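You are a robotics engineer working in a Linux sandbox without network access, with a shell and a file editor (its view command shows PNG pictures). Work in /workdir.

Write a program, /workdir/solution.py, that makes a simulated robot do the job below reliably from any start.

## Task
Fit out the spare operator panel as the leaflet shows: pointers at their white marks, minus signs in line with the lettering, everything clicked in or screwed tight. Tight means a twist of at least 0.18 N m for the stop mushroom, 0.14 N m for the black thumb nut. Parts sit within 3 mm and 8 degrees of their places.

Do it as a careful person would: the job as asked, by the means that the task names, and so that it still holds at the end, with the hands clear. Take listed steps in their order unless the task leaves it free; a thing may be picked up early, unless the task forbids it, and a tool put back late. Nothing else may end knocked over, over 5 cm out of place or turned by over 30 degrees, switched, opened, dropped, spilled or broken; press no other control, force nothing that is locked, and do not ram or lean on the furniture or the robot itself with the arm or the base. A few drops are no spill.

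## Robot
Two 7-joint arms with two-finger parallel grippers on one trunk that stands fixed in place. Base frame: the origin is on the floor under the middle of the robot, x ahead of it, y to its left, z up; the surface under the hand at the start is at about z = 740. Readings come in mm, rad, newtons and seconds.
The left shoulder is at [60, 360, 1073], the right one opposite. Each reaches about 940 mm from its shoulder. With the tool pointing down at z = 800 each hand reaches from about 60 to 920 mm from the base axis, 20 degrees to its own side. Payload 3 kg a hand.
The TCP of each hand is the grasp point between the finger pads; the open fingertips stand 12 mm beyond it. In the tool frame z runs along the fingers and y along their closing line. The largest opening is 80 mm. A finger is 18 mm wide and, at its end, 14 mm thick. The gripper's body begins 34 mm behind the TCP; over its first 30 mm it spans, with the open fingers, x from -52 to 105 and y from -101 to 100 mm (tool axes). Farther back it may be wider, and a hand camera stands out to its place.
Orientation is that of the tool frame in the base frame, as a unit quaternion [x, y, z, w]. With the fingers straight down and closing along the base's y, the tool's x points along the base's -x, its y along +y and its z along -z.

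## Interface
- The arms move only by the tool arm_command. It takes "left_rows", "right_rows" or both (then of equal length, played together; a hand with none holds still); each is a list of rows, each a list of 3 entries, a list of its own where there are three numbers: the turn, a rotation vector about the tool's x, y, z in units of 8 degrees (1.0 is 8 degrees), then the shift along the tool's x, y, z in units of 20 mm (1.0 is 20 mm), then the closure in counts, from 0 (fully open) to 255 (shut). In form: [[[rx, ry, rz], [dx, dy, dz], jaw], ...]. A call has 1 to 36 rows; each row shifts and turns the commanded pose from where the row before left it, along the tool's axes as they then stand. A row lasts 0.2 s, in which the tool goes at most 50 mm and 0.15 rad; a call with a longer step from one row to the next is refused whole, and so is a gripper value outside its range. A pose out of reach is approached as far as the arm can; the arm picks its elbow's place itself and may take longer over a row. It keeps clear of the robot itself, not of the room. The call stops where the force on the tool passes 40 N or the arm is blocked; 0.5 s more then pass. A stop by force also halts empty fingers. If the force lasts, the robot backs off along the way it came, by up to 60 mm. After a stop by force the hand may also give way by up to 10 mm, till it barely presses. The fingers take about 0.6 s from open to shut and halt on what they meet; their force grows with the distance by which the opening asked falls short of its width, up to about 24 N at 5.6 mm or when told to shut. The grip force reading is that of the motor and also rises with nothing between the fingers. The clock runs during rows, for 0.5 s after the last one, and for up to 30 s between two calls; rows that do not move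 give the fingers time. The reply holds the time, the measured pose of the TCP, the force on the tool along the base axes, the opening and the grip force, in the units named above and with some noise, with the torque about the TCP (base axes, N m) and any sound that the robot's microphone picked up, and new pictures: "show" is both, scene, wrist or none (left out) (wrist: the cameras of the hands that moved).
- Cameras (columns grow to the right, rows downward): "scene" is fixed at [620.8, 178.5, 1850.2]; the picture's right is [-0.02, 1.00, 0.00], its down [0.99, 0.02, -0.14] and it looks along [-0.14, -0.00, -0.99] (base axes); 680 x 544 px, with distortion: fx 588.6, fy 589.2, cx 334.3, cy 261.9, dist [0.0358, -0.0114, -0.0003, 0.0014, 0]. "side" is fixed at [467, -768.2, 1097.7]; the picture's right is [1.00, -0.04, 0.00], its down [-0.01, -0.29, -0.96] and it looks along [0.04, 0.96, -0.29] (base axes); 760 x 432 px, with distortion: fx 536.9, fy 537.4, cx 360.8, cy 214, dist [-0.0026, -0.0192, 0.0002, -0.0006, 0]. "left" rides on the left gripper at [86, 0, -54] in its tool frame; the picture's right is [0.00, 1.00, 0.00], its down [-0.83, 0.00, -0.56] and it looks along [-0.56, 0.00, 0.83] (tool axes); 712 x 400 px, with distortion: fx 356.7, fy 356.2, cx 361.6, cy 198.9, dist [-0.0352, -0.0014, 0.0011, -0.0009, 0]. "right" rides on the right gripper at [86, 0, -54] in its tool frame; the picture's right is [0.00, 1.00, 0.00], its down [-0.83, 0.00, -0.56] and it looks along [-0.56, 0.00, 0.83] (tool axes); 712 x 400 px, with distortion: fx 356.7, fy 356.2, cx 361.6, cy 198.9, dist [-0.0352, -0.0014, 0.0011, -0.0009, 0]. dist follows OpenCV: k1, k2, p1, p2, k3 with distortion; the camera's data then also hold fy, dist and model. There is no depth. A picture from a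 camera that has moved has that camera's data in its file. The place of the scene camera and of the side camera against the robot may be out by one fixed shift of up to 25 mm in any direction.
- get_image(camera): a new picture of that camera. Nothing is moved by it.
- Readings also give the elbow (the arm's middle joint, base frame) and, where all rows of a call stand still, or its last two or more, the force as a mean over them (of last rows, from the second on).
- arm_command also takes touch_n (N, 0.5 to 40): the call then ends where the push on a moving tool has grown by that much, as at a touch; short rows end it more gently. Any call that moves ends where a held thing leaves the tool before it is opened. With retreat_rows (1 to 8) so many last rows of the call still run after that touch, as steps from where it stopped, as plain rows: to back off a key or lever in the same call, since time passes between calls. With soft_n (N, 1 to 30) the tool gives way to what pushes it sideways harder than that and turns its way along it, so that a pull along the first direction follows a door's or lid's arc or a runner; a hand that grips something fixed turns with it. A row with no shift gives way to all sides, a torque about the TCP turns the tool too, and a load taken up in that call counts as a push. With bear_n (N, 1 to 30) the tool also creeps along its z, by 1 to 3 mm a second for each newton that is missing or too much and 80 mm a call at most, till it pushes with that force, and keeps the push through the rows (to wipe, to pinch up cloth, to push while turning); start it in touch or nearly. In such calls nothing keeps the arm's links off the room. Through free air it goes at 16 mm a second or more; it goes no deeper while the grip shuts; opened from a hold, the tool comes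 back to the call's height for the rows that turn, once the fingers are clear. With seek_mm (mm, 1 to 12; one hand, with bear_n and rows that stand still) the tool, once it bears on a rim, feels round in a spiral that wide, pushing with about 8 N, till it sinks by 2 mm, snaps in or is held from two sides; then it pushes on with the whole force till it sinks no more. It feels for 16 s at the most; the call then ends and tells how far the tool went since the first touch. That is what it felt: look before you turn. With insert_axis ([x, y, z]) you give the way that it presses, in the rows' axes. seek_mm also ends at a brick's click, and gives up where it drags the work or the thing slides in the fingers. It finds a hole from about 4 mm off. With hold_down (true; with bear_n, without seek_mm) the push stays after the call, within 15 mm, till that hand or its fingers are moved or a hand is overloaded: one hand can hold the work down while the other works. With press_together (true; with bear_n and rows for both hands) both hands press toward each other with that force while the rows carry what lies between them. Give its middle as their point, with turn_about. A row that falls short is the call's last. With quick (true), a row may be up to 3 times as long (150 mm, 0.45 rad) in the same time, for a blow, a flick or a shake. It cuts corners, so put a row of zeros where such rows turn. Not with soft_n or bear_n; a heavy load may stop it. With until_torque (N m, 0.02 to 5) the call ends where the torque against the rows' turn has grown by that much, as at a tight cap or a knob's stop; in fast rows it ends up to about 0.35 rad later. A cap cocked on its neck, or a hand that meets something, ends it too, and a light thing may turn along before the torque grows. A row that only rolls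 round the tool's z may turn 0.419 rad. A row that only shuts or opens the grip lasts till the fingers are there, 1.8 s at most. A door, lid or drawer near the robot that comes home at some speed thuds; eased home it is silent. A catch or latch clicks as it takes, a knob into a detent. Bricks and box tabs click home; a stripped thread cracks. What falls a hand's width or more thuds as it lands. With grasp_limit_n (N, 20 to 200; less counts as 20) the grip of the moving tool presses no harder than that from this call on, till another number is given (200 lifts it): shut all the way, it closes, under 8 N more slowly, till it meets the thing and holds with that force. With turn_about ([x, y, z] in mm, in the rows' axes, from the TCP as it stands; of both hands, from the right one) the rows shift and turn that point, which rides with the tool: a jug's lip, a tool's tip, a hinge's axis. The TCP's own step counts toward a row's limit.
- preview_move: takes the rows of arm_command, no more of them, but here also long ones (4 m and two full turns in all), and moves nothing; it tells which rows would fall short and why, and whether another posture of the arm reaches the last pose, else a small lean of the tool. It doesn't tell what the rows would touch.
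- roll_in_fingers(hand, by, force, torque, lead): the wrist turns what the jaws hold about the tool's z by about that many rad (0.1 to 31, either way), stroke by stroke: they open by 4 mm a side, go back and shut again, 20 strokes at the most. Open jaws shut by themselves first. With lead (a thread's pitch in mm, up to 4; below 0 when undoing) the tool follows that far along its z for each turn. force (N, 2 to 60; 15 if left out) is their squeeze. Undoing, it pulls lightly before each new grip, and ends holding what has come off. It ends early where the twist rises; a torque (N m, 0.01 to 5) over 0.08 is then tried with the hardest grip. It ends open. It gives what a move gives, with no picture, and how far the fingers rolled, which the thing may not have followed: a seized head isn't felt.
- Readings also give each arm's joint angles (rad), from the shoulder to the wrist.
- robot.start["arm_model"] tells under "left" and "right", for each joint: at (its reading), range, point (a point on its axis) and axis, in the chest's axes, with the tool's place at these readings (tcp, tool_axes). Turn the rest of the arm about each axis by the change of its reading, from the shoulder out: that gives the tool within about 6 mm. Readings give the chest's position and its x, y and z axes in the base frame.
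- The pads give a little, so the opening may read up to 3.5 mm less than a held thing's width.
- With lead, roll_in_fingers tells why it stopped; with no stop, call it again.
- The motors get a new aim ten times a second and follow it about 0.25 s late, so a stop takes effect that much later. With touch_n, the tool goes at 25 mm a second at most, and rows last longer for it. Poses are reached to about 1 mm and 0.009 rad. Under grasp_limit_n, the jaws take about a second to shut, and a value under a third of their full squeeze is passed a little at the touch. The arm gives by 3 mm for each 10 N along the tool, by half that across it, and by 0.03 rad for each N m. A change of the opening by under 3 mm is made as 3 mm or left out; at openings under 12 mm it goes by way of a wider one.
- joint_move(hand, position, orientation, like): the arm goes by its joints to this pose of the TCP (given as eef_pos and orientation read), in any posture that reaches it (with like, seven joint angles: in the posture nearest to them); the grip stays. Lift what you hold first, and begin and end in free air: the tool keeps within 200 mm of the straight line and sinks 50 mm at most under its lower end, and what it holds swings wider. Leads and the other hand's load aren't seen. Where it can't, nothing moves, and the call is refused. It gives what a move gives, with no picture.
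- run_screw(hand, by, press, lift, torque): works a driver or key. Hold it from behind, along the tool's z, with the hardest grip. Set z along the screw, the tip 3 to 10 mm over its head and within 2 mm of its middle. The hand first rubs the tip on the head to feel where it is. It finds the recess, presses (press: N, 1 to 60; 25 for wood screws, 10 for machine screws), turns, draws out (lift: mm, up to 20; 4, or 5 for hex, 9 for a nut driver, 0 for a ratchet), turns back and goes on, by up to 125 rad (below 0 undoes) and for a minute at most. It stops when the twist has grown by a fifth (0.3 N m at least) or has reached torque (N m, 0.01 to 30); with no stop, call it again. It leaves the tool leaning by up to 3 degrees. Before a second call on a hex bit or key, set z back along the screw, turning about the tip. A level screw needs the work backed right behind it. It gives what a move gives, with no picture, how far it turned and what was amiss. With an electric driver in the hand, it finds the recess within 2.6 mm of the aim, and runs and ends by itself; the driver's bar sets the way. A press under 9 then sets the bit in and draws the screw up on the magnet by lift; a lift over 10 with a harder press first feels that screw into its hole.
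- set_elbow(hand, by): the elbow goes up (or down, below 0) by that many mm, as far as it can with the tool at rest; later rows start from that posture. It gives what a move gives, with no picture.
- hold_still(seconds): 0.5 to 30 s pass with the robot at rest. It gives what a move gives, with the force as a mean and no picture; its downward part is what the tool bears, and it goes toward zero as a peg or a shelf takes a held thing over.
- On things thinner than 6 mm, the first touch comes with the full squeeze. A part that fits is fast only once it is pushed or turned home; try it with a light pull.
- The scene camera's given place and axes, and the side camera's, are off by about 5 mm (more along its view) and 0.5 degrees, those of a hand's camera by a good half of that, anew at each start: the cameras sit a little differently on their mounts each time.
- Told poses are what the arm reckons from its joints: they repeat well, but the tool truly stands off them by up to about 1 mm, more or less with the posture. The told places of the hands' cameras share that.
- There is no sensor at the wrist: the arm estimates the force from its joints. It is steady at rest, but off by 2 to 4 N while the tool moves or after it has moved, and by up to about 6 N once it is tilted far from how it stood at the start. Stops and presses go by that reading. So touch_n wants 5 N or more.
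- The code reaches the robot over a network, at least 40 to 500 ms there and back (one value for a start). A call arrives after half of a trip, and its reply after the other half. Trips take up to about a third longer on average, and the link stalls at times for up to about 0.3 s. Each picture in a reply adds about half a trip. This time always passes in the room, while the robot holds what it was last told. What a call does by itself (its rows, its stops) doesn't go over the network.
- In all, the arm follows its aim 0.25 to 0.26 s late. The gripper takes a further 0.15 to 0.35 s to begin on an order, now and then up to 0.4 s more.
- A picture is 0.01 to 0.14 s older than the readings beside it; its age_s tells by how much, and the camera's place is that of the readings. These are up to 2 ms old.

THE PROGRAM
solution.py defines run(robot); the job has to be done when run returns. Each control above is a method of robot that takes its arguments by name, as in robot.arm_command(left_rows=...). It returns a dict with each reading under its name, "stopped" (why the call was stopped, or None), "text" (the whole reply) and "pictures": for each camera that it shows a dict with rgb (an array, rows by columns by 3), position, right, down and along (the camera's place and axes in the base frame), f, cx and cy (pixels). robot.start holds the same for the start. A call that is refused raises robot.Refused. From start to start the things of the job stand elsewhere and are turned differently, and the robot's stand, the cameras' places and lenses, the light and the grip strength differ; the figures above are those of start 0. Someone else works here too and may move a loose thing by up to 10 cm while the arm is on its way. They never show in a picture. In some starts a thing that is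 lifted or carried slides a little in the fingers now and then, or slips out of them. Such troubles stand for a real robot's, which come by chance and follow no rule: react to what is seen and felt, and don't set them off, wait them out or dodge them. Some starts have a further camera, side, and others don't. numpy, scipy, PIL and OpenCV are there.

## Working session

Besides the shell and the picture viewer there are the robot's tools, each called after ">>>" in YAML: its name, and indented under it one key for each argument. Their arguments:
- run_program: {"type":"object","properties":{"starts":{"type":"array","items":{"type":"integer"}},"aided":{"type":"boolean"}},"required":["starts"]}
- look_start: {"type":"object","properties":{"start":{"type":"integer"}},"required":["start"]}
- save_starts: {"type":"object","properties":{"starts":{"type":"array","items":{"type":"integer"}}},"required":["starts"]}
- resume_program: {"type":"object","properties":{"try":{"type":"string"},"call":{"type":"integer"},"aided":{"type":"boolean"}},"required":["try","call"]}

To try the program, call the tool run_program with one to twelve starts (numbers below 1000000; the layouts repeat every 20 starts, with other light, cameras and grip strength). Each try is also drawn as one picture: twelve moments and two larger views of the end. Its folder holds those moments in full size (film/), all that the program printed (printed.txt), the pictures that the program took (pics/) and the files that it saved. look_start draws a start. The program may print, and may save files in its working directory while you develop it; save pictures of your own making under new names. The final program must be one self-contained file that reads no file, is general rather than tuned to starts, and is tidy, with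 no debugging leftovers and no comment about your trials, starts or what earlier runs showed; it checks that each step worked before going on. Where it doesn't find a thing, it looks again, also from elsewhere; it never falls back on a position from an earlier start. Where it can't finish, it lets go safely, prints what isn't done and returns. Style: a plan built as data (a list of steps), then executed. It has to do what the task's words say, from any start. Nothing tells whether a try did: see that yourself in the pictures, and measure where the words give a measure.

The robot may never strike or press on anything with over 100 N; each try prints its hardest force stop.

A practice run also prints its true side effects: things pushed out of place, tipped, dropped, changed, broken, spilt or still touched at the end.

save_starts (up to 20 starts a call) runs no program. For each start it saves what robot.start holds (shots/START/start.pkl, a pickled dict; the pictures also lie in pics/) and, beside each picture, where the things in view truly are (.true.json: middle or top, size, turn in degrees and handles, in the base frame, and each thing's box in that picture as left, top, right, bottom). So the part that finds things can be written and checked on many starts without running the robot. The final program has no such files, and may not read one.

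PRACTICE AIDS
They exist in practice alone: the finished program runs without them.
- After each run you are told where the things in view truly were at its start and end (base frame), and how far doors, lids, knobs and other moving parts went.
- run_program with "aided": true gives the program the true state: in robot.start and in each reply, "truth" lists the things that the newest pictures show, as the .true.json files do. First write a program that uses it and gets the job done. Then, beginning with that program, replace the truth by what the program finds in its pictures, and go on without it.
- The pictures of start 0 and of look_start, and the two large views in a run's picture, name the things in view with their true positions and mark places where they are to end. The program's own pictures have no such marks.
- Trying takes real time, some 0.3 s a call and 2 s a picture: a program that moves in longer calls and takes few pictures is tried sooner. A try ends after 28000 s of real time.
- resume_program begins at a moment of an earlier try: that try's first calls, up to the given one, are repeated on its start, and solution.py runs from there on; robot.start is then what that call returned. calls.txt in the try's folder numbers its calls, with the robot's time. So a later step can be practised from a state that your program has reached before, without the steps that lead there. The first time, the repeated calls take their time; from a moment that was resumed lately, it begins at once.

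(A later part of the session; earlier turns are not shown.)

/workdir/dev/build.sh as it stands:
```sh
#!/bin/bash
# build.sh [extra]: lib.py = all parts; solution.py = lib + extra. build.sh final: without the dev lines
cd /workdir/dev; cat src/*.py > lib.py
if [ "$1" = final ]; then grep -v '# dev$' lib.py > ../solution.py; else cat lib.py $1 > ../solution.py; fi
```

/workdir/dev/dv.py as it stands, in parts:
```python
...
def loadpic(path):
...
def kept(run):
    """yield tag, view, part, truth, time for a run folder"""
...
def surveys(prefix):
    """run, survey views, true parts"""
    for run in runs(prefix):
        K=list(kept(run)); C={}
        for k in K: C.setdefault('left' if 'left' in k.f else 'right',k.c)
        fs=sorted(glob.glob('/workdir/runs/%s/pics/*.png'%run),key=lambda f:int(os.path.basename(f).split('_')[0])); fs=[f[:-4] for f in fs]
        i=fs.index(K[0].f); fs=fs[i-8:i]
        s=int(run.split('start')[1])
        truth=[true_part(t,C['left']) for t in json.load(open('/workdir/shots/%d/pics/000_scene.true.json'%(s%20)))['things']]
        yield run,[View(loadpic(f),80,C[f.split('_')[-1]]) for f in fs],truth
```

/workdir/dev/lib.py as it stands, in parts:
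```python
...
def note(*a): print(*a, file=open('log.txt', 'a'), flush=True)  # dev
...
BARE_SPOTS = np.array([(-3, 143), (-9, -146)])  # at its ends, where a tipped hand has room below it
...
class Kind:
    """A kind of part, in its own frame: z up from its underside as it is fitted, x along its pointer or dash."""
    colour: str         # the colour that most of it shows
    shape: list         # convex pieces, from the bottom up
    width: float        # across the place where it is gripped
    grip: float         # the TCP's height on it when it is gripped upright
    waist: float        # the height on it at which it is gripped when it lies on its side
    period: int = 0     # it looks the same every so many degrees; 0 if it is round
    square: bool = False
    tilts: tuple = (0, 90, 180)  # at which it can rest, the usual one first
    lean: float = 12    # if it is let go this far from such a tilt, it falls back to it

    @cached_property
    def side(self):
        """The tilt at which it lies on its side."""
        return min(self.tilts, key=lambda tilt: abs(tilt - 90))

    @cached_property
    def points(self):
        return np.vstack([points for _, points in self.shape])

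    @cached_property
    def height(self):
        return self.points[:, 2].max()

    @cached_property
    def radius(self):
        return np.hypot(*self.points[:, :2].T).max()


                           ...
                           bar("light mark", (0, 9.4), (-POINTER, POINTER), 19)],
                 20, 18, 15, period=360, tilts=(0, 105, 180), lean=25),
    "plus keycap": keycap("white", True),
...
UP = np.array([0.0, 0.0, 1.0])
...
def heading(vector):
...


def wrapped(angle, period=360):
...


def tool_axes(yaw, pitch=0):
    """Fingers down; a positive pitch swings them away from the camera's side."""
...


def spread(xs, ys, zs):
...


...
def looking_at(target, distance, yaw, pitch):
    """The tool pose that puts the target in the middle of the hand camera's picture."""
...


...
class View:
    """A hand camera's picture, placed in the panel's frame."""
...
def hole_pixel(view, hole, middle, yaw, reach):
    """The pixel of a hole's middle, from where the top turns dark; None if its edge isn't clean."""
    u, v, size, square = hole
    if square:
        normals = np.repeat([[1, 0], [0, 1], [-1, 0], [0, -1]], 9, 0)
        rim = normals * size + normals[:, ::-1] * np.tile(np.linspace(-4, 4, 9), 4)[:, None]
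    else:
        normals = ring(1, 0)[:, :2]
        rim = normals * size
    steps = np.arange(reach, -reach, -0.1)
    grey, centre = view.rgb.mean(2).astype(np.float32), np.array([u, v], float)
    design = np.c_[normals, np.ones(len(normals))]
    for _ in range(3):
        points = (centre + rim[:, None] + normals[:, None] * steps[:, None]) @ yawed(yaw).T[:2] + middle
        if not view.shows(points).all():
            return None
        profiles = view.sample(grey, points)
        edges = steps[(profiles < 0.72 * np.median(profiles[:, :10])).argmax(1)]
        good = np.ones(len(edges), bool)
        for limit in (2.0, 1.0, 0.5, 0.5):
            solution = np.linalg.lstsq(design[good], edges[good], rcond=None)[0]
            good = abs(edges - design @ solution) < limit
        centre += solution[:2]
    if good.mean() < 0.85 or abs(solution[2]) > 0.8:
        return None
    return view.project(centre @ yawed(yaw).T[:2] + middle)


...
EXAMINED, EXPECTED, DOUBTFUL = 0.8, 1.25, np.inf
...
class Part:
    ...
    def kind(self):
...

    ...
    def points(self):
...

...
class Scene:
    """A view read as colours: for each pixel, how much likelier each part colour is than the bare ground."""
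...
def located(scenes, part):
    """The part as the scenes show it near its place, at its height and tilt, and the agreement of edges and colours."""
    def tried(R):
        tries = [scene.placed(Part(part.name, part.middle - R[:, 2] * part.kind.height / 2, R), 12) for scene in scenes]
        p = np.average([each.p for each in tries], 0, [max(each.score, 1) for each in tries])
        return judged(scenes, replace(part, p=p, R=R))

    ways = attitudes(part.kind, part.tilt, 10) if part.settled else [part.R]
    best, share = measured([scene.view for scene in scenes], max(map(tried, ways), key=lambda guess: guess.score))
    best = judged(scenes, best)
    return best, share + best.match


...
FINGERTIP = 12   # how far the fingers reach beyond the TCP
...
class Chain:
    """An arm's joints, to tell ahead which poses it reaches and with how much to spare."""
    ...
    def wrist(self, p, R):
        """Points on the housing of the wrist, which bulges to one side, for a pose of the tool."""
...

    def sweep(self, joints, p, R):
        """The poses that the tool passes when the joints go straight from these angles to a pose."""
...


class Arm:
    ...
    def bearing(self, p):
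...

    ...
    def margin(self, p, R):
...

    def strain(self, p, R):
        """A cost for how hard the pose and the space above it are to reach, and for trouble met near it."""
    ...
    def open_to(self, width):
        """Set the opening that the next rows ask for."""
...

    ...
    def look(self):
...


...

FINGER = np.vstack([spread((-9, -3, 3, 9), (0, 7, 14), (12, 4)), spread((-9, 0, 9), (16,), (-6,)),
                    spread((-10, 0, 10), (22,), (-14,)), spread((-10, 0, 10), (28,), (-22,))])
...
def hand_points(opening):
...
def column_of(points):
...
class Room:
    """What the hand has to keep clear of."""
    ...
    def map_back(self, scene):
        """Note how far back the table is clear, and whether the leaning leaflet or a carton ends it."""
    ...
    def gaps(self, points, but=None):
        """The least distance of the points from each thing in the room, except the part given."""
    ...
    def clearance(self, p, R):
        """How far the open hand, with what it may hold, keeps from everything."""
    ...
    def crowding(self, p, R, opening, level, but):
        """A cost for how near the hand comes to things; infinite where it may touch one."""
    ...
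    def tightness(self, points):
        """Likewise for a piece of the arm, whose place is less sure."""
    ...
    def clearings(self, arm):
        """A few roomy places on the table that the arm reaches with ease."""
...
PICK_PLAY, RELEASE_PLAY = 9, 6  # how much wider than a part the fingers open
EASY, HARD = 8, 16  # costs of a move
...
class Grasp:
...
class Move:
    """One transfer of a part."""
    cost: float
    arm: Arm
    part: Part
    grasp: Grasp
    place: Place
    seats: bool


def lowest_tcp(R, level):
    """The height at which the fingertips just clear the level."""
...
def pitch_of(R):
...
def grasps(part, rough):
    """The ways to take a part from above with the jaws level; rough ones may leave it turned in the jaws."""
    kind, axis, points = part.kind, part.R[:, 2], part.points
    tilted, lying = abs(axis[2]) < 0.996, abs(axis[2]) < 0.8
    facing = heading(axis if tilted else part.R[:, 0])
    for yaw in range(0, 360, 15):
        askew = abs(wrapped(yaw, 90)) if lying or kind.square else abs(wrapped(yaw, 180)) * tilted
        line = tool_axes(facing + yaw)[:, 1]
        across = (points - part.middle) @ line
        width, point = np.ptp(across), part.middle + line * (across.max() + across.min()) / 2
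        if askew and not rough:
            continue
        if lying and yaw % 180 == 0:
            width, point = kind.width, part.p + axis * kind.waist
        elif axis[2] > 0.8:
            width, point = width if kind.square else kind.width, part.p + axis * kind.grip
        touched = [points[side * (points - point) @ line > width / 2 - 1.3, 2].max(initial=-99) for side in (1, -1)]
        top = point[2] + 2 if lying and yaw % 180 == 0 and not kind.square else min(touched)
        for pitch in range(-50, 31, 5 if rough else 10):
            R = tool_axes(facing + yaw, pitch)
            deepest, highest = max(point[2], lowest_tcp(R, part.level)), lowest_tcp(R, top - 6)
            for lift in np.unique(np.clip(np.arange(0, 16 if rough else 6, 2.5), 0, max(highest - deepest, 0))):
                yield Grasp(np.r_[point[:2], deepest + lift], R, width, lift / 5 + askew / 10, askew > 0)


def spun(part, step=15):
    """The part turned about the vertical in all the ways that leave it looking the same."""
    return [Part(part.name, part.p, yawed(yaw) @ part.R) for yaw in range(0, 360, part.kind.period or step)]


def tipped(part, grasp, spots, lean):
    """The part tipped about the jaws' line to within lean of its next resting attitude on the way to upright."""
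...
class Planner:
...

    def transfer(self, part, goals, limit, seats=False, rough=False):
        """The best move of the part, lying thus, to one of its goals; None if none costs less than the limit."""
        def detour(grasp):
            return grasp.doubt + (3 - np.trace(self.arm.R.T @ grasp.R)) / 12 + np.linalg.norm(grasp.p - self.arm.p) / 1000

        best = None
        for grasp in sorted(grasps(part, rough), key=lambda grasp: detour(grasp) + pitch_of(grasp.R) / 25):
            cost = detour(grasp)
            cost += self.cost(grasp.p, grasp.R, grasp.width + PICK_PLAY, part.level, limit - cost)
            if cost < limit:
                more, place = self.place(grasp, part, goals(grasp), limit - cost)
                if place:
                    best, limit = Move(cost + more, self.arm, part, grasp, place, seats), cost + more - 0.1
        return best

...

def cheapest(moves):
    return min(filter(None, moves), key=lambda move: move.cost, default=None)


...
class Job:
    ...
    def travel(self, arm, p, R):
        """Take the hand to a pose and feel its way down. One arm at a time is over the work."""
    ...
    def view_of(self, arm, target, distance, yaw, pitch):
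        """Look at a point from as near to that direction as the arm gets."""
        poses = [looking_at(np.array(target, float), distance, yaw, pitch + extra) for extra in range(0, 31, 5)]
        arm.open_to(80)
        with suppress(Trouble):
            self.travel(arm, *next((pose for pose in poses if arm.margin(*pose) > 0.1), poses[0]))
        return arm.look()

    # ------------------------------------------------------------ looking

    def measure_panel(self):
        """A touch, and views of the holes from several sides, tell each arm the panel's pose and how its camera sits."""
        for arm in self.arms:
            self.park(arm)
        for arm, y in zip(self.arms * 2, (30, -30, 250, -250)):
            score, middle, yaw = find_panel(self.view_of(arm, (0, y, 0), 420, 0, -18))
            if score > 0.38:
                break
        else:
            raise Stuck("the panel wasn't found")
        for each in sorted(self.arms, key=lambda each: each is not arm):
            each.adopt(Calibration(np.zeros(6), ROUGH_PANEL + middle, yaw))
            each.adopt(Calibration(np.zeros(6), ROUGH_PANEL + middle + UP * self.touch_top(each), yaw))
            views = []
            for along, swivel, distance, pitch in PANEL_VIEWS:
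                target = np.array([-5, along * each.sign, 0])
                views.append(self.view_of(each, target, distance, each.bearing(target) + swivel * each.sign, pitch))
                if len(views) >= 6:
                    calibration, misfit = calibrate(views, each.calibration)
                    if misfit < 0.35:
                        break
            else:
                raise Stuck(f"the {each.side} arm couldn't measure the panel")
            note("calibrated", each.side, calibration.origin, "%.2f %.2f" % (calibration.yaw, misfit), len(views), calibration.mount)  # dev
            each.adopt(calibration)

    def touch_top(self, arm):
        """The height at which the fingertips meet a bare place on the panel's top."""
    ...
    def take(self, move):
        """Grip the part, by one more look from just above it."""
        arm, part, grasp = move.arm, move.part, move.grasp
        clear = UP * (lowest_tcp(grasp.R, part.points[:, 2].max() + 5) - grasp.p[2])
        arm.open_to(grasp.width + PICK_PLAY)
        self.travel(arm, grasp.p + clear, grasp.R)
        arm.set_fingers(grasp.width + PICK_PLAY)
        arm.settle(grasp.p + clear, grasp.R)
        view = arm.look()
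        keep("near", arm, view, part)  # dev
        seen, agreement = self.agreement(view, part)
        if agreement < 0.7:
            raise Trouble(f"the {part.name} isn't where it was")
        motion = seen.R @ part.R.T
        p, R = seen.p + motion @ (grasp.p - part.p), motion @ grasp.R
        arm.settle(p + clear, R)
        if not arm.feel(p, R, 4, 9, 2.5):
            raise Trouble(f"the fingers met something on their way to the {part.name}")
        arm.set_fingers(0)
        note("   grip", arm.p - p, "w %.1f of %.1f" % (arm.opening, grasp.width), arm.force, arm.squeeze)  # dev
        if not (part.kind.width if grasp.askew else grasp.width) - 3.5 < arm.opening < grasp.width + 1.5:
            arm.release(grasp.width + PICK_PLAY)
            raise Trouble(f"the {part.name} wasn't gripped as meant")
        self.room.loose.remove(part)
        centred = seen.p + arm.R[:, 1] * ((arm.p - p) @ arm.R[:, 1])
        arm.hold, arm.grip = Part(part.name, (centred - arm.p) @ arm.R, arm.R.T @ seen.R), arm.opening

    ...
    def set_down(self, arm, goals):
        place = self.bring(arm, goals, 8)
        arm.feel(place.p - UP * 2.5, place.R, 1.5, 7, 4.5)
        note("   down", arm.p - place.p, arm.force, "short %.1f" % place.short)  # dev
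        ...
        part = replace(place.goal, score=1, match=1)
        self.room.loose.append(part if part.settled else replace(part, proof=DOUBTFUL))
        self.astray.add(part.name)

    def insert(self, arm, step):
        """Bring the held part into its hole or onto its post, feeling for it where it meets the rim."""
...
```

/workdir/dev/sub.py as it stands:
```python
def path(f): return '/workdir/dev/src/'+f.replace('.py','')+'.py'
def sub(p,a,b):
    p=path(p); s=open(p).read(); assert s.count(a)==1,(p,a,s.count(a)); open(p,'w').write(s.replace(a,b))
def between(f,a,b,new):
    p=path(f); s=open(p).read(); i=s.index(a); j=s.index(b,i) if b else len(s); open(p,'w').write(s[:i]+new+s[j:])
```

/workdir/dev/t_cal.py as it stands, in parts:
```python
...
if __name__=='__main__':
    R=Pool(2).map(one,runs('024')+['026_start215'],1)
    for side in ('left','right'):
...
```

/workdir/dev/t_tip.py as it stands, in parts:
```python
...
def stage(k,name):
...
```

```bash
cd /workdir/dev; export OMP_NUM_THREADS=1 OPENBLAS_NUM_THREADS=1; cat > /tmp/e2.py <<'EOF'
import sys; sys.path.insert(0,'/workdir/dev')
from sub import *
sub('70_job','misfit < 0.35','misfit < 0.45')
sub('15_data','''    lean: float = 12    # if it is let go this far from such a tilt, it falls back to it
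''','''    lean: float = 12    # if it is let go this far from such a tilt, it falls back to it
    skirt: float = -99  # the height up to which it is wider than where it is gripped
''')
sub('15_data','tilts=(0, 105, 180), lean=25)','tilts=(0, 105, 180), lean=25, skirt=2.5)')
sub('65_plan','''    width: float
    doubt: float = 0  # a cost for being shallow or askew
    askew: bool = False
''','''    width: float
    least: float = 0  # the width may shrink to this, if the part turns in the jaws
    doubt: float = 0  # a cost for being shallow or askew
''')
between('65_plan','''        if lying and yaw % 180 == 0:
            width, point''','''def spun(''','''        by_waist = lying and yaw % 180 == 0
        if by_waist:
            width, point = kind.width, part.p + axis * kind.waist
        elif axis[2] > 0.8:
            width, point = width if kind.square else kind.width, part.p + axis * kind.grip
        least = min(kind.width, kind.height) if lying and not by_waist else kind.width if askew else width
        touched = [points[side * (points - point) @ line > width / 2 - 1.3, 2].max(initial=-99) for side in (1, -1)]
        top = point[2] + 2 if by_waist and not kind.square else min(touched)
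        for pitch in range(-50, 31, 5 if rough else 10):
            R = tool_axes(facing + yaw, pitch)
            deepest, highest = max(point[2], lowest_tcp(R, part.level)), lowest_tcp(R, top - 6)
            for lift in np.unique(np.clip(np.arange(0, 16 if rough else 6, 2.5), 0, max(highest - deepest, 0))):
                p = np.r_[point[:2], deepest + lift]
                if by_waist or axis[2] > 0.8:
                    on_skirt = kind.skirt + 1.5 - ((PAD @ R.T + p - part.p) @ axis).min()
                    p += axis * [1, 1, axis[2] > 0] * max(on_skirt, 0)
                yield Grasp(p, R, width, least, lift / 5 + askew / 10)


''')
sub('65_plan','''FINGER = np.vstack''','''PAD = spread((-9, 9), (0,), (-6, FINGERTIP))
FINGER = np.vstack''')
sub('70_job','if not (part.kind.width if grasp.askew else grasp.width) - 3.5 < arm.opening','if not grasp.least - 3.5 < arm.opening')
sub('45_find','''if part.settled else [part.R]''','''if part.settled and part.proof != EXAMINED else [part.R]''')
sub('70_job','''        self.room.loose.append(part if part.settled else replace(part, proof=DOUBTFUL))''','''        self.room.loose.append(part if round(part.tilt) in (0, part.kind.tilts[0]) else replace(part, proof=DOUBTFUL))''')
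between('70_job','''        poses = [looking_at(np.array(target, float)''','''    # ------------------------------------------------------------ looking''','''        target = np.array(target, float)
        swivel = wrapped(yaw - arm.bearing(target))
        arm.open_to(80)
        for less, extra in product((0, 0.25, 0.5, 0.75, 1), range(0, 31, 5)):
            pose = looking_at(target, distance, yaw - less * swivel, pitch + extra)
            if arm.margin(*pose) > 0.1 and self.room.clearance(*pose) > 6:
                with suppress(Trouble):
                    self.travel(arm, *pose)
                break
        else: note("   NO VIEW", arm.side, target, yaw, pitch)  # dev
        return arm.look()

''')
sub('70_job','''            for _ in range(3):
                if min(self.room.clearance(*pose) for pose in arm.chain.sweep(arm.joints, end, R)) < 25:
                    end = end + 50 * UP''','''            for _ in range(3):
                tight = min(self.room.clearance(*pose) for pose in arm.chain.sweep(arm.joints, end, R)) < 25
                if tight and arm.margin(end + 50 * UP, R) > 0:
                    end = end + 50 * UP''')
EOF
python3 /tmp/e2.py && ./build.sh; cat > /tmp/a.py <<'EOF'
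import sys; sys.path.insert(0,'/workdir/dev')
from t_tip import *
for st,name in (('hand wheel','hand wheel'),('green lens','hand wheel'),('red lens','red lens'),('red button','red button'),('scale ring','scale ring')):
  arms,room,step=stage(15,st)
  part=next(p for p in room.loose if p.name==name); print(st,name,part.middle)
  out=[]
  for arm in arms:
    for g in grasps(part,True):
        c=room.crowding(g.p,g.R,g.width+9,part.level,part)
        if c<np.inf and arm.margin(g.p,g.R)>0.0:
            s=arm.strain(g.p,g.R); w=room.tightness(arm.chain.wrist(g.p,g.R))
            out.append((c+s+w+g.doubt+pitch_of(g.R)/25,arm.side,heading(g.R[:,1])-90,-np.degrees(np.arcsin(g.R[2,0])),g.p[2],c,s,w,g.doubt,arm.margin(g.p,g.R)))
  out.sort(); print(len(out))
  for o in out[:6]: print('   %.1f %s yaw %.0f pitch %.0f z %.1f crowd %.1f strain %.1f wrist %.1f doubt %.1f margin %.2f'%o)
EOF
python3 /tmp/a.py
```

```text
hand wheel hand wheel [ 170.46 -143.61  -37.8 ]
13
   6.1 right yaw -165 pitch -30 z -19.0 crowd 1.3 strain 0.8 wrist 0.8 doubt 2.1 margin 0.10
   6.2 right yaw -165 pitch -30 z -19.3 crowd 1.3 strain 0.8 wrist 0.9 doubt 2.0 margin 0.09
   7.3 right yaw -165 pitch -30 z -21.8 crowd 1.4 strain 1.1 wrist 2.2 doubt 1.5 margin 0.08
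   8.6 right yaw -165 pitch -30 z -24.3 crowd 1.9 strain 1.5 wrist 3.1 doubt 1.0 margin 0.05
   17.1 right yaw -150 pitch -30 z -19.0 crowd 12.2 strain 1.6 wrist 0.0 doubt 2.1 margin 0.05
   17.3 right yaw -150 pitch -30 z -19.3 crowd 12.4 strain 1.7 wrist 0.0 doubt 2.0 margin 0.05
green lens hand wheel [ 170.46 -143.61  -37.8 ]
13
   6.1 right yaw -165 pitch -30 z -19.0 crowd 1.2 strain 0.8 wrist 0.8 doubt 2.1 margin 0.10
   6.2 right yaw -165 pitch -30 z -19.3 crowd 1.2 strain 0.8 wrist 0.9 doubt 2.0 margin 0.09
   7.2 right yaw -165 pitch -30 z -21.8 crowd 1.3 strain 1.1 wrist 2.2 doubt 1.5 margin 0.08
   8.6 right yaw -165 pitch -30 z -24.3 crowd 1.8 strain 1.5 wrist 3.1 doubt 1.0 margin 0.05
   15.7 right yaw -150 pitch -30 z -19.0 crowd 10.8 strain 1.6 wrist 0.0 doubt 2.1 margin 0.05
   15.7 right yaw -150 pitch -30 z -19.3 crowd 10.8 strain 1.7 wrist 0.0 doubt 2.0 margin 0.05
red lens red lens [180.96 105.69 -34.85]
43
   2.6 left yaw -180 pitch -30 z -29.3 crowd 0.5 strain 0.9 wrist 0.0 doubt 0.0 margin 0.09
   2.9 left yaw -180 pitch -30 z -26.8 crowd 0.5 strain 0.8 wrist 0.0 doubt 0.5 margin 0.10
   3.0 left yaw -180 pitch -35 z -26.7 crowd 0.8 strain 0.3 wrist 0.0 doubt 0.5 margin 0.24
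   3.2 left yaw -180 pitch -35 z -29.2 crowd 1.4 strain 0.3 wrist 0.0 doubt 0.0 margin 0.23
   3.2 left yaw -180 pitch -30 z -24.3 crowd 0.4 strain 0.7 wrist 0.0 doubt 1.0 margin 0.12
   3.5 left yaw -180 pitch -30 z -22.2 crowd 0.2 strain 0.6 wrist 0.0 doubt 1.4 margin 0.13
red button red button [203.1  325.75 -32.75]
122
   1.6 left yaw -180 pitch -30 z -20.5 crowd 0.1 strain 0.3 wrist 0.0 doubt 0.0 margin 0.24
   1.7 left yaw -165 pitch -30 z -20.5 crowd 0.1 strain 0.4 wrist 0.0 doubt 0.0 margin 0.20
   1.8 left yaw -165 pitch -35 z -20.5 crowd 0.1 strain 0.3 wrist 0.0 doubt 0.0 margin 0.29
   1.8 left yaw -180 pitch -35 z -20.5 crowd 0.1 strain 0.3 wrist 0.0 doubt 0.0 margin 0.24
   1.9 left yaw -150 pitch -35 z -20.5 crowd 0.1 strain 0.4 wrist 0.0 doubt 0.0 margin 0.19
   2.0 left yaw 0 pitch 30 z -20.5 crowd 0.4 strain 0.3 wrist 0.0 doubt 0.0 margin 0.24
scale ring scale ring [ 138.77 -281.35  -41.35]
347
   0.9 right yaw -165 pitch -10 z -30.8 crowd 0.3 strain 0.2 wrist 0.0 doubt 0.0 margin 0.37
   0.9 right yaw 15 pitch 10 z -30.8 crowd 0.3 strain 0.2 wrist 0.0 doubt 0.0 margin 0.37
   0.9 right yaw 30 pitch 10 z -30.8 crowd 0.3 strain 0.2 wrist 0.0 doubt 0.0 margin 0.34
   0.9 right yaw -15 pitch 10 z -30.8 crowd 0.3 strain 0.2 wrist 0.0 doubt 0.0 margin 0.33
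   0.9 right yaw -195 pitch -10 z -30.8 crowd 0.3 strain 0.2 wrist 0.0 doubt 0.0 margin 0.33
   0.9 right yaw 0 pitch 10 z -30.8 crowd 0.3 strain 0.2 wrist 0.0 doubt 0.0 margin 0.36
```

```bash
cd /workdir/dev; export OMP_NUM_THREADS=1 OPENBLAS_NUM_THREADS=1; cat > /tmp/a.py <<'EOF'
import sys; sys.path.insert(0,'/workdir/dev')
from t_tip import *
arms,room,step=stage(15,'hand wheel')
print(room.front[column_of(np.array([[0,y,0] for y in range(-300,200,20)]))], room.leaning[column_of(np.array([[0,y,0] for y in range(-300,200,20)]))]*1)
import dv
run='026_start215'
K=list(kept(run)); C={}
for k in K: C.setdefault('left' if 'left' in k.f else 'right',k.c)
fs=sorted(glob.glob('/workdir/runs/%s/pics/*.png'%run),key=lambda f:int(os.path.basename(f).split('_')[0])); fs=[f[:-4] for f in fs]
i=fs.index(K[0].f); V=[View(loadpic(f),80,C[f.split('_')[-1]]) for f in fs[i-8:i]]
r2=Room(); _,r0,_=stage(15,'green lens'); r2.loose=r0.loose
for v in V: r2.map_back(Scene(v))
print(r2.front[column_of(np.array([[0,y,0] for y in range(-300,200,20)]))], r2.leaning[column_of(np.array([[0,y,0] for y in range(-300,200,20)]))]*1)
part=next(p for p in room.loose if p.name=='hand wheel')
for rm in (room,r2):
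  rm.loose,rm.fitted=room.loose,room.fitted
  for xy in ((170.4,-142.5),(169.7,-144.5)):
    for yaw in (-170,-165,-160,-155):
      for pitch in (-27.5,-30,-32.5):
        R=tool_axes(yaw,pitch); p=np.r_[xy,-19.3]; pts=hand_points(54.5)@R.T+p; g=rm.gaps(pts,part)
        print(xy,yaw,pitch,'gaps',np.sort(g)[:3],np.argsort(g)[:3]-len(g),'margin %.2f'%arms[1].margin(p,R),'wrist %.0f'%rm.gaps(arms[1].chain.wrist(p,R)).min())
EOF
python3 /tmp/a.py
```

```text
[288 288 292 380 272 268 264 264 264 260 260 256 256 252 248 248 248 244 240 240 236 236 232 232 228] [0 0 0 1 1 1 1 1 1 1 1 1 1 1 1 1 1 1 1 1 1 1 1 1 1]
[288 288 288 404 268 268 264 260 260 260 256 256 256 252 248 248 248 244 240 236 236 232 232 228 228] [0 0 0 1 1 1 1 1 1 1 1 1 1 1 1 1 1 1 1 1 1 1 1 1 1]
(170.4, -142.5) -170 -27.5 gaps [ 5.82 11.9  14.97] [ -4  -2 -10] margin -1.00 wrist 5
(170.4, -142.5) -170 -30 gaps [ 3.09 11.81 14.5 ] [ -4  -2 -10] margin 0.07 wrist 16
(170.4, -142.5) -170 -32.5 gaps [ 2.22 11.74 13.71] [ -4  -2 -10] margin 0.16 wrist 8
(170.4, -142.5) -165 -27.5 gaps [ 5.82 11.9  14.46] [ -4  -2 -10] margin -1.00 wrist 11
(170.4, -142.5) -165 -30 gaps [ 2.8  11.76 11.81] [ -4 -10  -2] margin 0.09 wrist 22
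(170.4, -142.5) -165 -32.5 gaps [ 1.95  9.34 11.74] [ -4 -10  -2] margin 0.18 wrist 14
(170.4, -142.5) -160 -27.5 gaps [ 5.82 10.51 11.9 ] [ -4 -10  -2] margin -1.00 wrist 16
(170.4, -142.5) -160 -30 gaps [ 3.1   8.8  11.81] [ -4 -10  -2] margin 0.09 wrist 29
(170.4, -142.5) -160 -32.5 gaps [ 2.27  7.22 11.74] [ -4 -10  -2] margin 0.18 wrist 22
(170.4, -142.5) -155 -27.5 gaps [ 3.54  7.4  11.9 ] [ -4 -10  -2] margin -1.00 wrist 20
(170.4, -142.5) -155 -30 gaps [ 2.68  5.92 11.81] [ -4 -10  -2] margin 0.07 wrist 35
(170.4, -142.5) -155 -32.5 gaps [ 1.88  4.27 11.74] [ -4 -10  -2] margin 0.17 wrist 29
(169.7, -144.5) -170 -27.5 gaps [ 5.73 11.9  16.47] [ -4  -2 -10] margin -1.00 wrist 10
(169.7, -144.5) -170 -30 gaps [ 2.57 11.81 14.56] [ -4  -2 -10] margin 0.11 wrist 15
(169.7, -144.5) -170 -32.5 gaps [ 1.52 11.74 12.76] [ -4  -2 -10] margin 0.19 wrist 8
(169.7, -144.5) -165 -27.5 gaps [ 5.38 11.9  14.44] [ -4  -2 -10] margin -1.00 wrist 20
(169.7, -144.5) -165 -30 gaps [ 2.57 11.76 11.81] [ -4 -10  -2] margin 0.12 wrist 22
(169.7, -144.5) -165 -32.5 gaps [ 1.25  8.99 11.74] [ -4 -10  -2] margin 0.20 wrist 14
(169.7, -144.5) -160 -27.5 gaps [ 5.6   9.49 11.9 ] [ -4 -10  -2] margin -1.00 wrist 26
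(169.7, -144.5) -160 -30 gaps [ 2.57  7.57 11.81] [ -4 -10  -2] margin 0.12 wrist 29
(169.7, -144.5) -160 -32.5 gaps [ 1.57  5.99 11.74] [ -4 -10  -2] margin 0.20 wrist 22
(169.7, -144.5) -155 -27.5 gaps [ 3.27  6.07 11.9 ] [ -4 -10  -2] margin -1.00 wrist 28
(169.7, -144.5) -155 -30 gaps [ 1.98  4.6  11.81] [ -4 -10  -2] margin 0.11 wrist 35
(169.7, -144.5) -155 -32.5 gaps [ 1.18  3.24 11.74] [ -4 -10  -2] margin 0.19 wrist 29
(170.4, -142.5) -170 -27.5 gaps [ 5.82 11.9  14.97] [ -4  -2 -10] margin -1.00 wrist 5
(170.4, -142.5) -170 -30 gaps [ 3.09 11.81 14.5 ] [ -4  -2 -10] margin 0.07 wrist 16
(170.4, -142.5) -170 -32.5 gaps [ 2.22 11.74 13.71] [ -4  -2 -10] margin 0.16 wrist 8
(170.4, -142.5) -165 -27.5 gaps [ 5.82 11.9  14.46] [ -4  -2 -10] margin -1.00 wrist 11
(170.4, -142.5) -165 -30 gaps [ 2.8  11.76 11.81] [ -4 -10  -2] margin 0.09 wrist 22
(170.4, -142.5) -165 -32.5 gaps [ 1.95  9.34 11.74] [ -4 -10  -2] margin 0.18 wrist 14
(170.4, -142.5) -160 -27.5 gaps [ 5.82 10.51 11.9 ] [ -4 -10  -2] margin -1.00 wrist 16
(170.4, -142.5) -160 -30 gaps [ 3.1   8.8  11.81] [ -4 -10  -2] margin 0.09 wrist 29
(170.4, -142.5) -160 -32.5 gaps [ 2.27  7.22 11.74] [ -4 -10  -2] margin 0.18 wrist 22
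(170.4, -142.5) -155 -27.5 gaps [ 3.54  7.4  11.9 ] [ -4 -10  -2] margin -1.00 wrist 20
(170.4, -142.5) -155 -30 gaps [ 2.68  5.92 11.81] [ -4 -10  -2] margin 0.07 wrist 35
(170.4, -142.5) -155 -32.5 gaps [ 1.88  4.27 11.74] [ -4 -10  -2] margin 0.17 wrist 29
(169.7, -144.5) -170 -27.5 gaps [ 5.73 11.9  16.47] [ -4  -2 -10] margin -1.00 wrist 10
(169.7, -144.5) -170 -30 gaps [ 2.57 11.81 14.56] [ -4  -2 -10] margin 0.11 wrist 15
(169.7, -144.5) -170 -32.5 gaps [ 1.52 11.74 12.76] [ -4  -2 -10] margin 0.19 wrist 8
(169.7, -144.5) -165 -27.5 gaps [ 5.38 11.9  14.44] [ -4  -2 -10] margin -1.00 wrist 20
(169.7, -144.5) -165 -30 gaps [ 2.57 11.76 11.81] [ -4 -10  -2] margin 0.12 wrist 22
(169.7, -144.5) -165 -32.5 gaps [ 1.25  8.99 11.74] [ -4 -10  -2] margin 0.20 wrist 14
(169.7, -144.5) -160 -27.5 gaps [ 5.6   9.49 11.9 ] [ -4 -10  -2] margin -1.00 wrist 26
(169.7, -144.5) -160 -30 gaps [ 2.57  7.57 11.81] [ -4 -10  -2] margin 0.12 wrist 29
(169.7, -144.5) -160 -32.5 gaps [ 1.57  5.99 11.74] [ -4 -10  -2] margin 0.20 wrist 22
(169.7, -144.5) -155 -27.5 gaps [ 3.27  6.07 11.9 ] [ -4 -10  -2] margin -1.00 wrist 28
(169.7, -144.5) -155 -30 gaps [ 1.98  4.6  11.81] [ -4 -10  -2] margin 0.11 wrist 35
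(169.7, -144.5) -155 -32.5 gaps [ 1.18  3.24 11.74] [ -4 -10  -2] margin 0.19 wrist 29
```

```bash
cd /workdir/dev; export OMP_NUM_THREADS=1 OPENBLAS_NUM_THREADS=1; cat > /tmp/e3.py <<'EOF'
import sys; sys.path.insert(0,'/workdir/dev')
from sub import *
sub('65_plan','''    for yaw in range(0, 360, 15):
        askew =''','''    for yaw in range(0, 360, 10 if rough else 15):
        askew =''')
sub('65_plan','for pitch in range(-50, 31, 5 if rough else 10):','for pitch in np.arange(-50, 31, 2.5 if rough else 10):')
between('65_plan','    def transfer(self','def cheapest','''    def options(self, part, rough=False):
        """The grasps of the part, lying thus, the handiest first, each with the cost of getting there."""
        costs = [(grasp.doubt + (3 - np.trace(self.arm.R.T @ grasp.R)) / 12 + np.linalg.norm(grasp.p - self.arm.p) / 1000, grasp)
                 for grasp in grasps(part, rough)]
        return sorted(costs, key=lambda option: option[0] + pitch_of(option[1].R) / 25)

    def transfer(self, part, options, goals, limit):
        """The best move of the part to one of its goals; None if none costs less than the limit."""
        best = None
        for cost, grasp in options:
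            cost += self.cost(grasp.p, grasp.R, grasp.width + PICK_PLAY, part.level, limit - cost)
            if cost < limit:
                more, place = self.place(grasp, part, goals(grasp), limit - cost)
                if place:
                    best, limit = Move(cost + more, self.arm, part, grasp, place), cost + more - 0.1
        return best

    def onward(self, part, step, limit):
        """Seat the part if it is upright, else tip it up: all the way, or so far that it falls into place."""
        options = self.options(part)
        if part.tilt < 30:
            move = self.transfer(part, options, lambda grasp: spun(step.home), limit)
            return move and replace(move, seats=True)
        move = self.transfer(part, options, lambda grasp: tipped(part, grasp, BARE_SPOTS, 0), limit)
        if move or limit <= EASY:
            return move
        spots = [*BARE_SPOTS, *self.room.clearings(self.arm)]
        return self.transfer(part, options, lambda grasp: tipped(part, grasp, spots, part.kind.lean), limit)

    def aside(self, step, planners, limit):
        """Move the part to a clear spot from which it costs less than the limit to go on."""
        options, rests = self.options(self.part, rough=True), self.room.rests(self.arm, self.part)
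        while move := self.transfer(self.part, options, lambda grasp: rests, 25):
            rest = move.place.goal
            if any(planner.onward(rest, step, limit) for planner in planners):
                return replace(move, cost=move.cost + limit)
            rests.remove(rest)
        return None


''')
sub('65_plan','    seats: bool\n','    seats: bool = False\n')
EOF
python3 /tmp/e3.py && ./build.sh; time python3 t_plan.py
```

```text
Still running in the background as job /tmp/bash_jobs.1000/808b361bdf53 (pid 7922).
```

```bash
cat /tmp/bash_jobs.1000/808b361bdf53/stdout /tmp/bash_jobs.1000/808b361bdf53/stderr
```

```text
0 n19: [green lens MOVE [211, 320]l c10 p0 w29 d0.0] tipr74/6 [orange lens MOVE [-174, 74]l c12 p18 w29 d0.0] tipr54/6 tipl52/5 (red lens c1.6 p10 s0.0) (red button c2.5 p10 s0.7) (knob c4.4 p20 s0.0) (minus keycap c3.2 p10 s0.0) (thumb nut c3.0 p10 s0.0) t15.9
1 n19: [green lens MOVE [167, 271]l c10 p0 w22 d0.0] tipr54/6 tipl54/6 tipr72/8 (plus keycap c2.9 p10 s0.0) (hand wheel c3.0 p10 s0.0) t16.9
2 n19: [green lens MOVE [-131, 155]l c10 p0 w22 d0.0] tipl54/6 [orange lens MOVE [158, -65]r c11 p2 w29 d0.0] tipl54/6 tipl52/8 (knob c4.6 p20 s0.0) (stop mushroom c1.9 p10 s0.0) t6.4
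3 n19: tipl54/6 tipl74/6 tipl74/6 (stop collar c2.7 p10 s0.0) (stop mushroom c2.1 p10 s0.0) t4.5
4 n19: tipl74/7 tipl74/9 tipl74/6 (blue button c3.1 p10 s0.7) (knob c3.3 p10 s0.0) (plus keycap c3.1 p10 s0.9) (plus keycap c4.2 p20 s0.0) (stop collar c2.7 p10 s0.0) (thumb nut c2.6 p10 s0.0) t4.7
5 n19: tipl52/6 (green lens c1.6 p10 s0.0) tipl74/8 tipl54/6 (plus keycap c3.2 p10 s0.0) (thumb nut c3.0 p10 s0.0) t5.4
6 n19: [green lens MOVE [150, 38]r c13 p0 w29 d1.4] tipr74/6 [orange lens MOVE [136, 196]l c10 p0 w22 d0.0] tipl54/7 [red lens MOVE [146, 132]l c11 p2 w29 d0.0] tipr54/7 (thumb nut c2.3 p10 s0.0) t19.5
7 n19: [green lens MOVE [97, 328]l c9 p0 w29 d0.0] tipl74/6 tipl74/6 [red lens MOVE [110, 166]l c12 p5 w29 d0.0] tipl74/7 (knob c3.5 p10 s0.0) (plus keycap c3.4 p10 s0.0) (stop collar c2.5 p10 s0.0) (thumb nut c2.4 p10 s0.0) t26.7
8 n19: tipl74/8 tipl52/8 [red lens MOVE [-39, 239]l c10 p0 w22 d0.0] tipr54/6 (green button c2.5 p10 s0.7) (knob c3.0 p10 s0.0) (minus keycap c3.1 p10 s0.0) t9.4
9 n19: [green lens MOVE [129, 149]l c11 p2 w29 d0.0] tipl54/6 [orange lens MOVE [163, 90]l c12 p8 w23 d1.0] tipl74/6 [red lens MOVE [-161, 219]l c10 p5 w22 d0.0] tipl54/8 (red button c2.7 p10 s0.7) (minus keycap c4.3 p10 s0.0) (hand wheel c2.4 p10 s0.0) t11.7
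10 n19: tipl74/8 [orange lens MOVE [142, 65]l c11 p2 w22 d0.0] tipr54/6 tipl74/6 (plus keycap c2.8 p10 s0.0) (minus keycap c3.7 p10 s0.0) t10.3
11 n19: tipl72/8 (green lens c1.7 p10 s0.0) [orange lens MOVE [57, 241]l c10 p0 w29 d0.0] tipl54/6 tipl74/6 (thumb nut c2.8 p10 s0.0) t21.2
12 n19: [green lens MOVE [121, 158]l c12 p0 w29 d0.0] tipr54/6 tipl74/8 tipr72/8 (knob c2.6 p10 s0.0) (knob c2.8 p10 s0.0) (stop mushroom c2.3 p10 s0.0) (thumb nut c2.7 p10 s0.0) t7.2
13 n19: tipl74/6 tipl54/6 tipl74/6 (green button c2.6 p10 s0.7) (minus keycap c3.4 p10 s0.9) t5.1
14 n19: tipl52/5 (green lens c1.7 p10 s0.0) [orange lens MOVE [229, 355]l c15 p28 w30 d2.0] tipl44/7 tipl74/6 t16.9
15 n19: [green lens MOVE [129, 431]l c11 p5 w22 d0.0] tipr54/6 [orange lens MOVE [-183, -59]r c11 p0 w29 d1.4] tipr54/6 [red lens MOVE [181, 106]l c13 p32 w29 d0.0] tipl54/6 (red button c5.0 p30 s0.0) (scale ring c2.7 p10 s0.0) (hand wheel c11.4 p30 s0.0) t35.2
16 n19: tipl74/6 [orange lens MOVE [121, 67]l c14 p8 w24 d3.5] tipr54/6 tipl54/6 (plus keycap c5.9 p0 s0.0) (minus keycap c3.5 p10 s0.0) (hand wheel c2.4 p10 s0.0) t15.5
17 n19: [green lens MOVE [-102, 189]l c11 p0 w22 d1.4] tipl54/6 [orange lens MOVE [226, 274]l c12 p20 w29 d0.0] tipl54/7 tipl54/7 [minus keycap MOVE [-114, -155]r c12 p0 w24 d2.0] (stop mushroom c2.1 p10 s0.0) t13.1
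18 n19: tipl74/7 [orange lens MOVE [167, 270]l c10 p0 w29 d0.0] tipl54/7 [red lens MOVE [164, -20]l c11 p2 w29 d0.0] tipl54/6 (hand wheel c2.5 p10 s0.0) t19.1
19 n19: tipl64/7 [orange lens MOVE [-184, 100]l c11 p0 w29 d0.0] tipr54/6 tipl74/8 (white button c2.7 p10 s0.7) (plus keycap c5.1 p20 s0.0) (plus keycap c2.9 p10 s0.0) t6.9

real	10m48.462s
user	21m3.624s
sys	0m0.769s
```

```bash
cd /workdir/dev; ./build.sh
```

```text
(no output)
```

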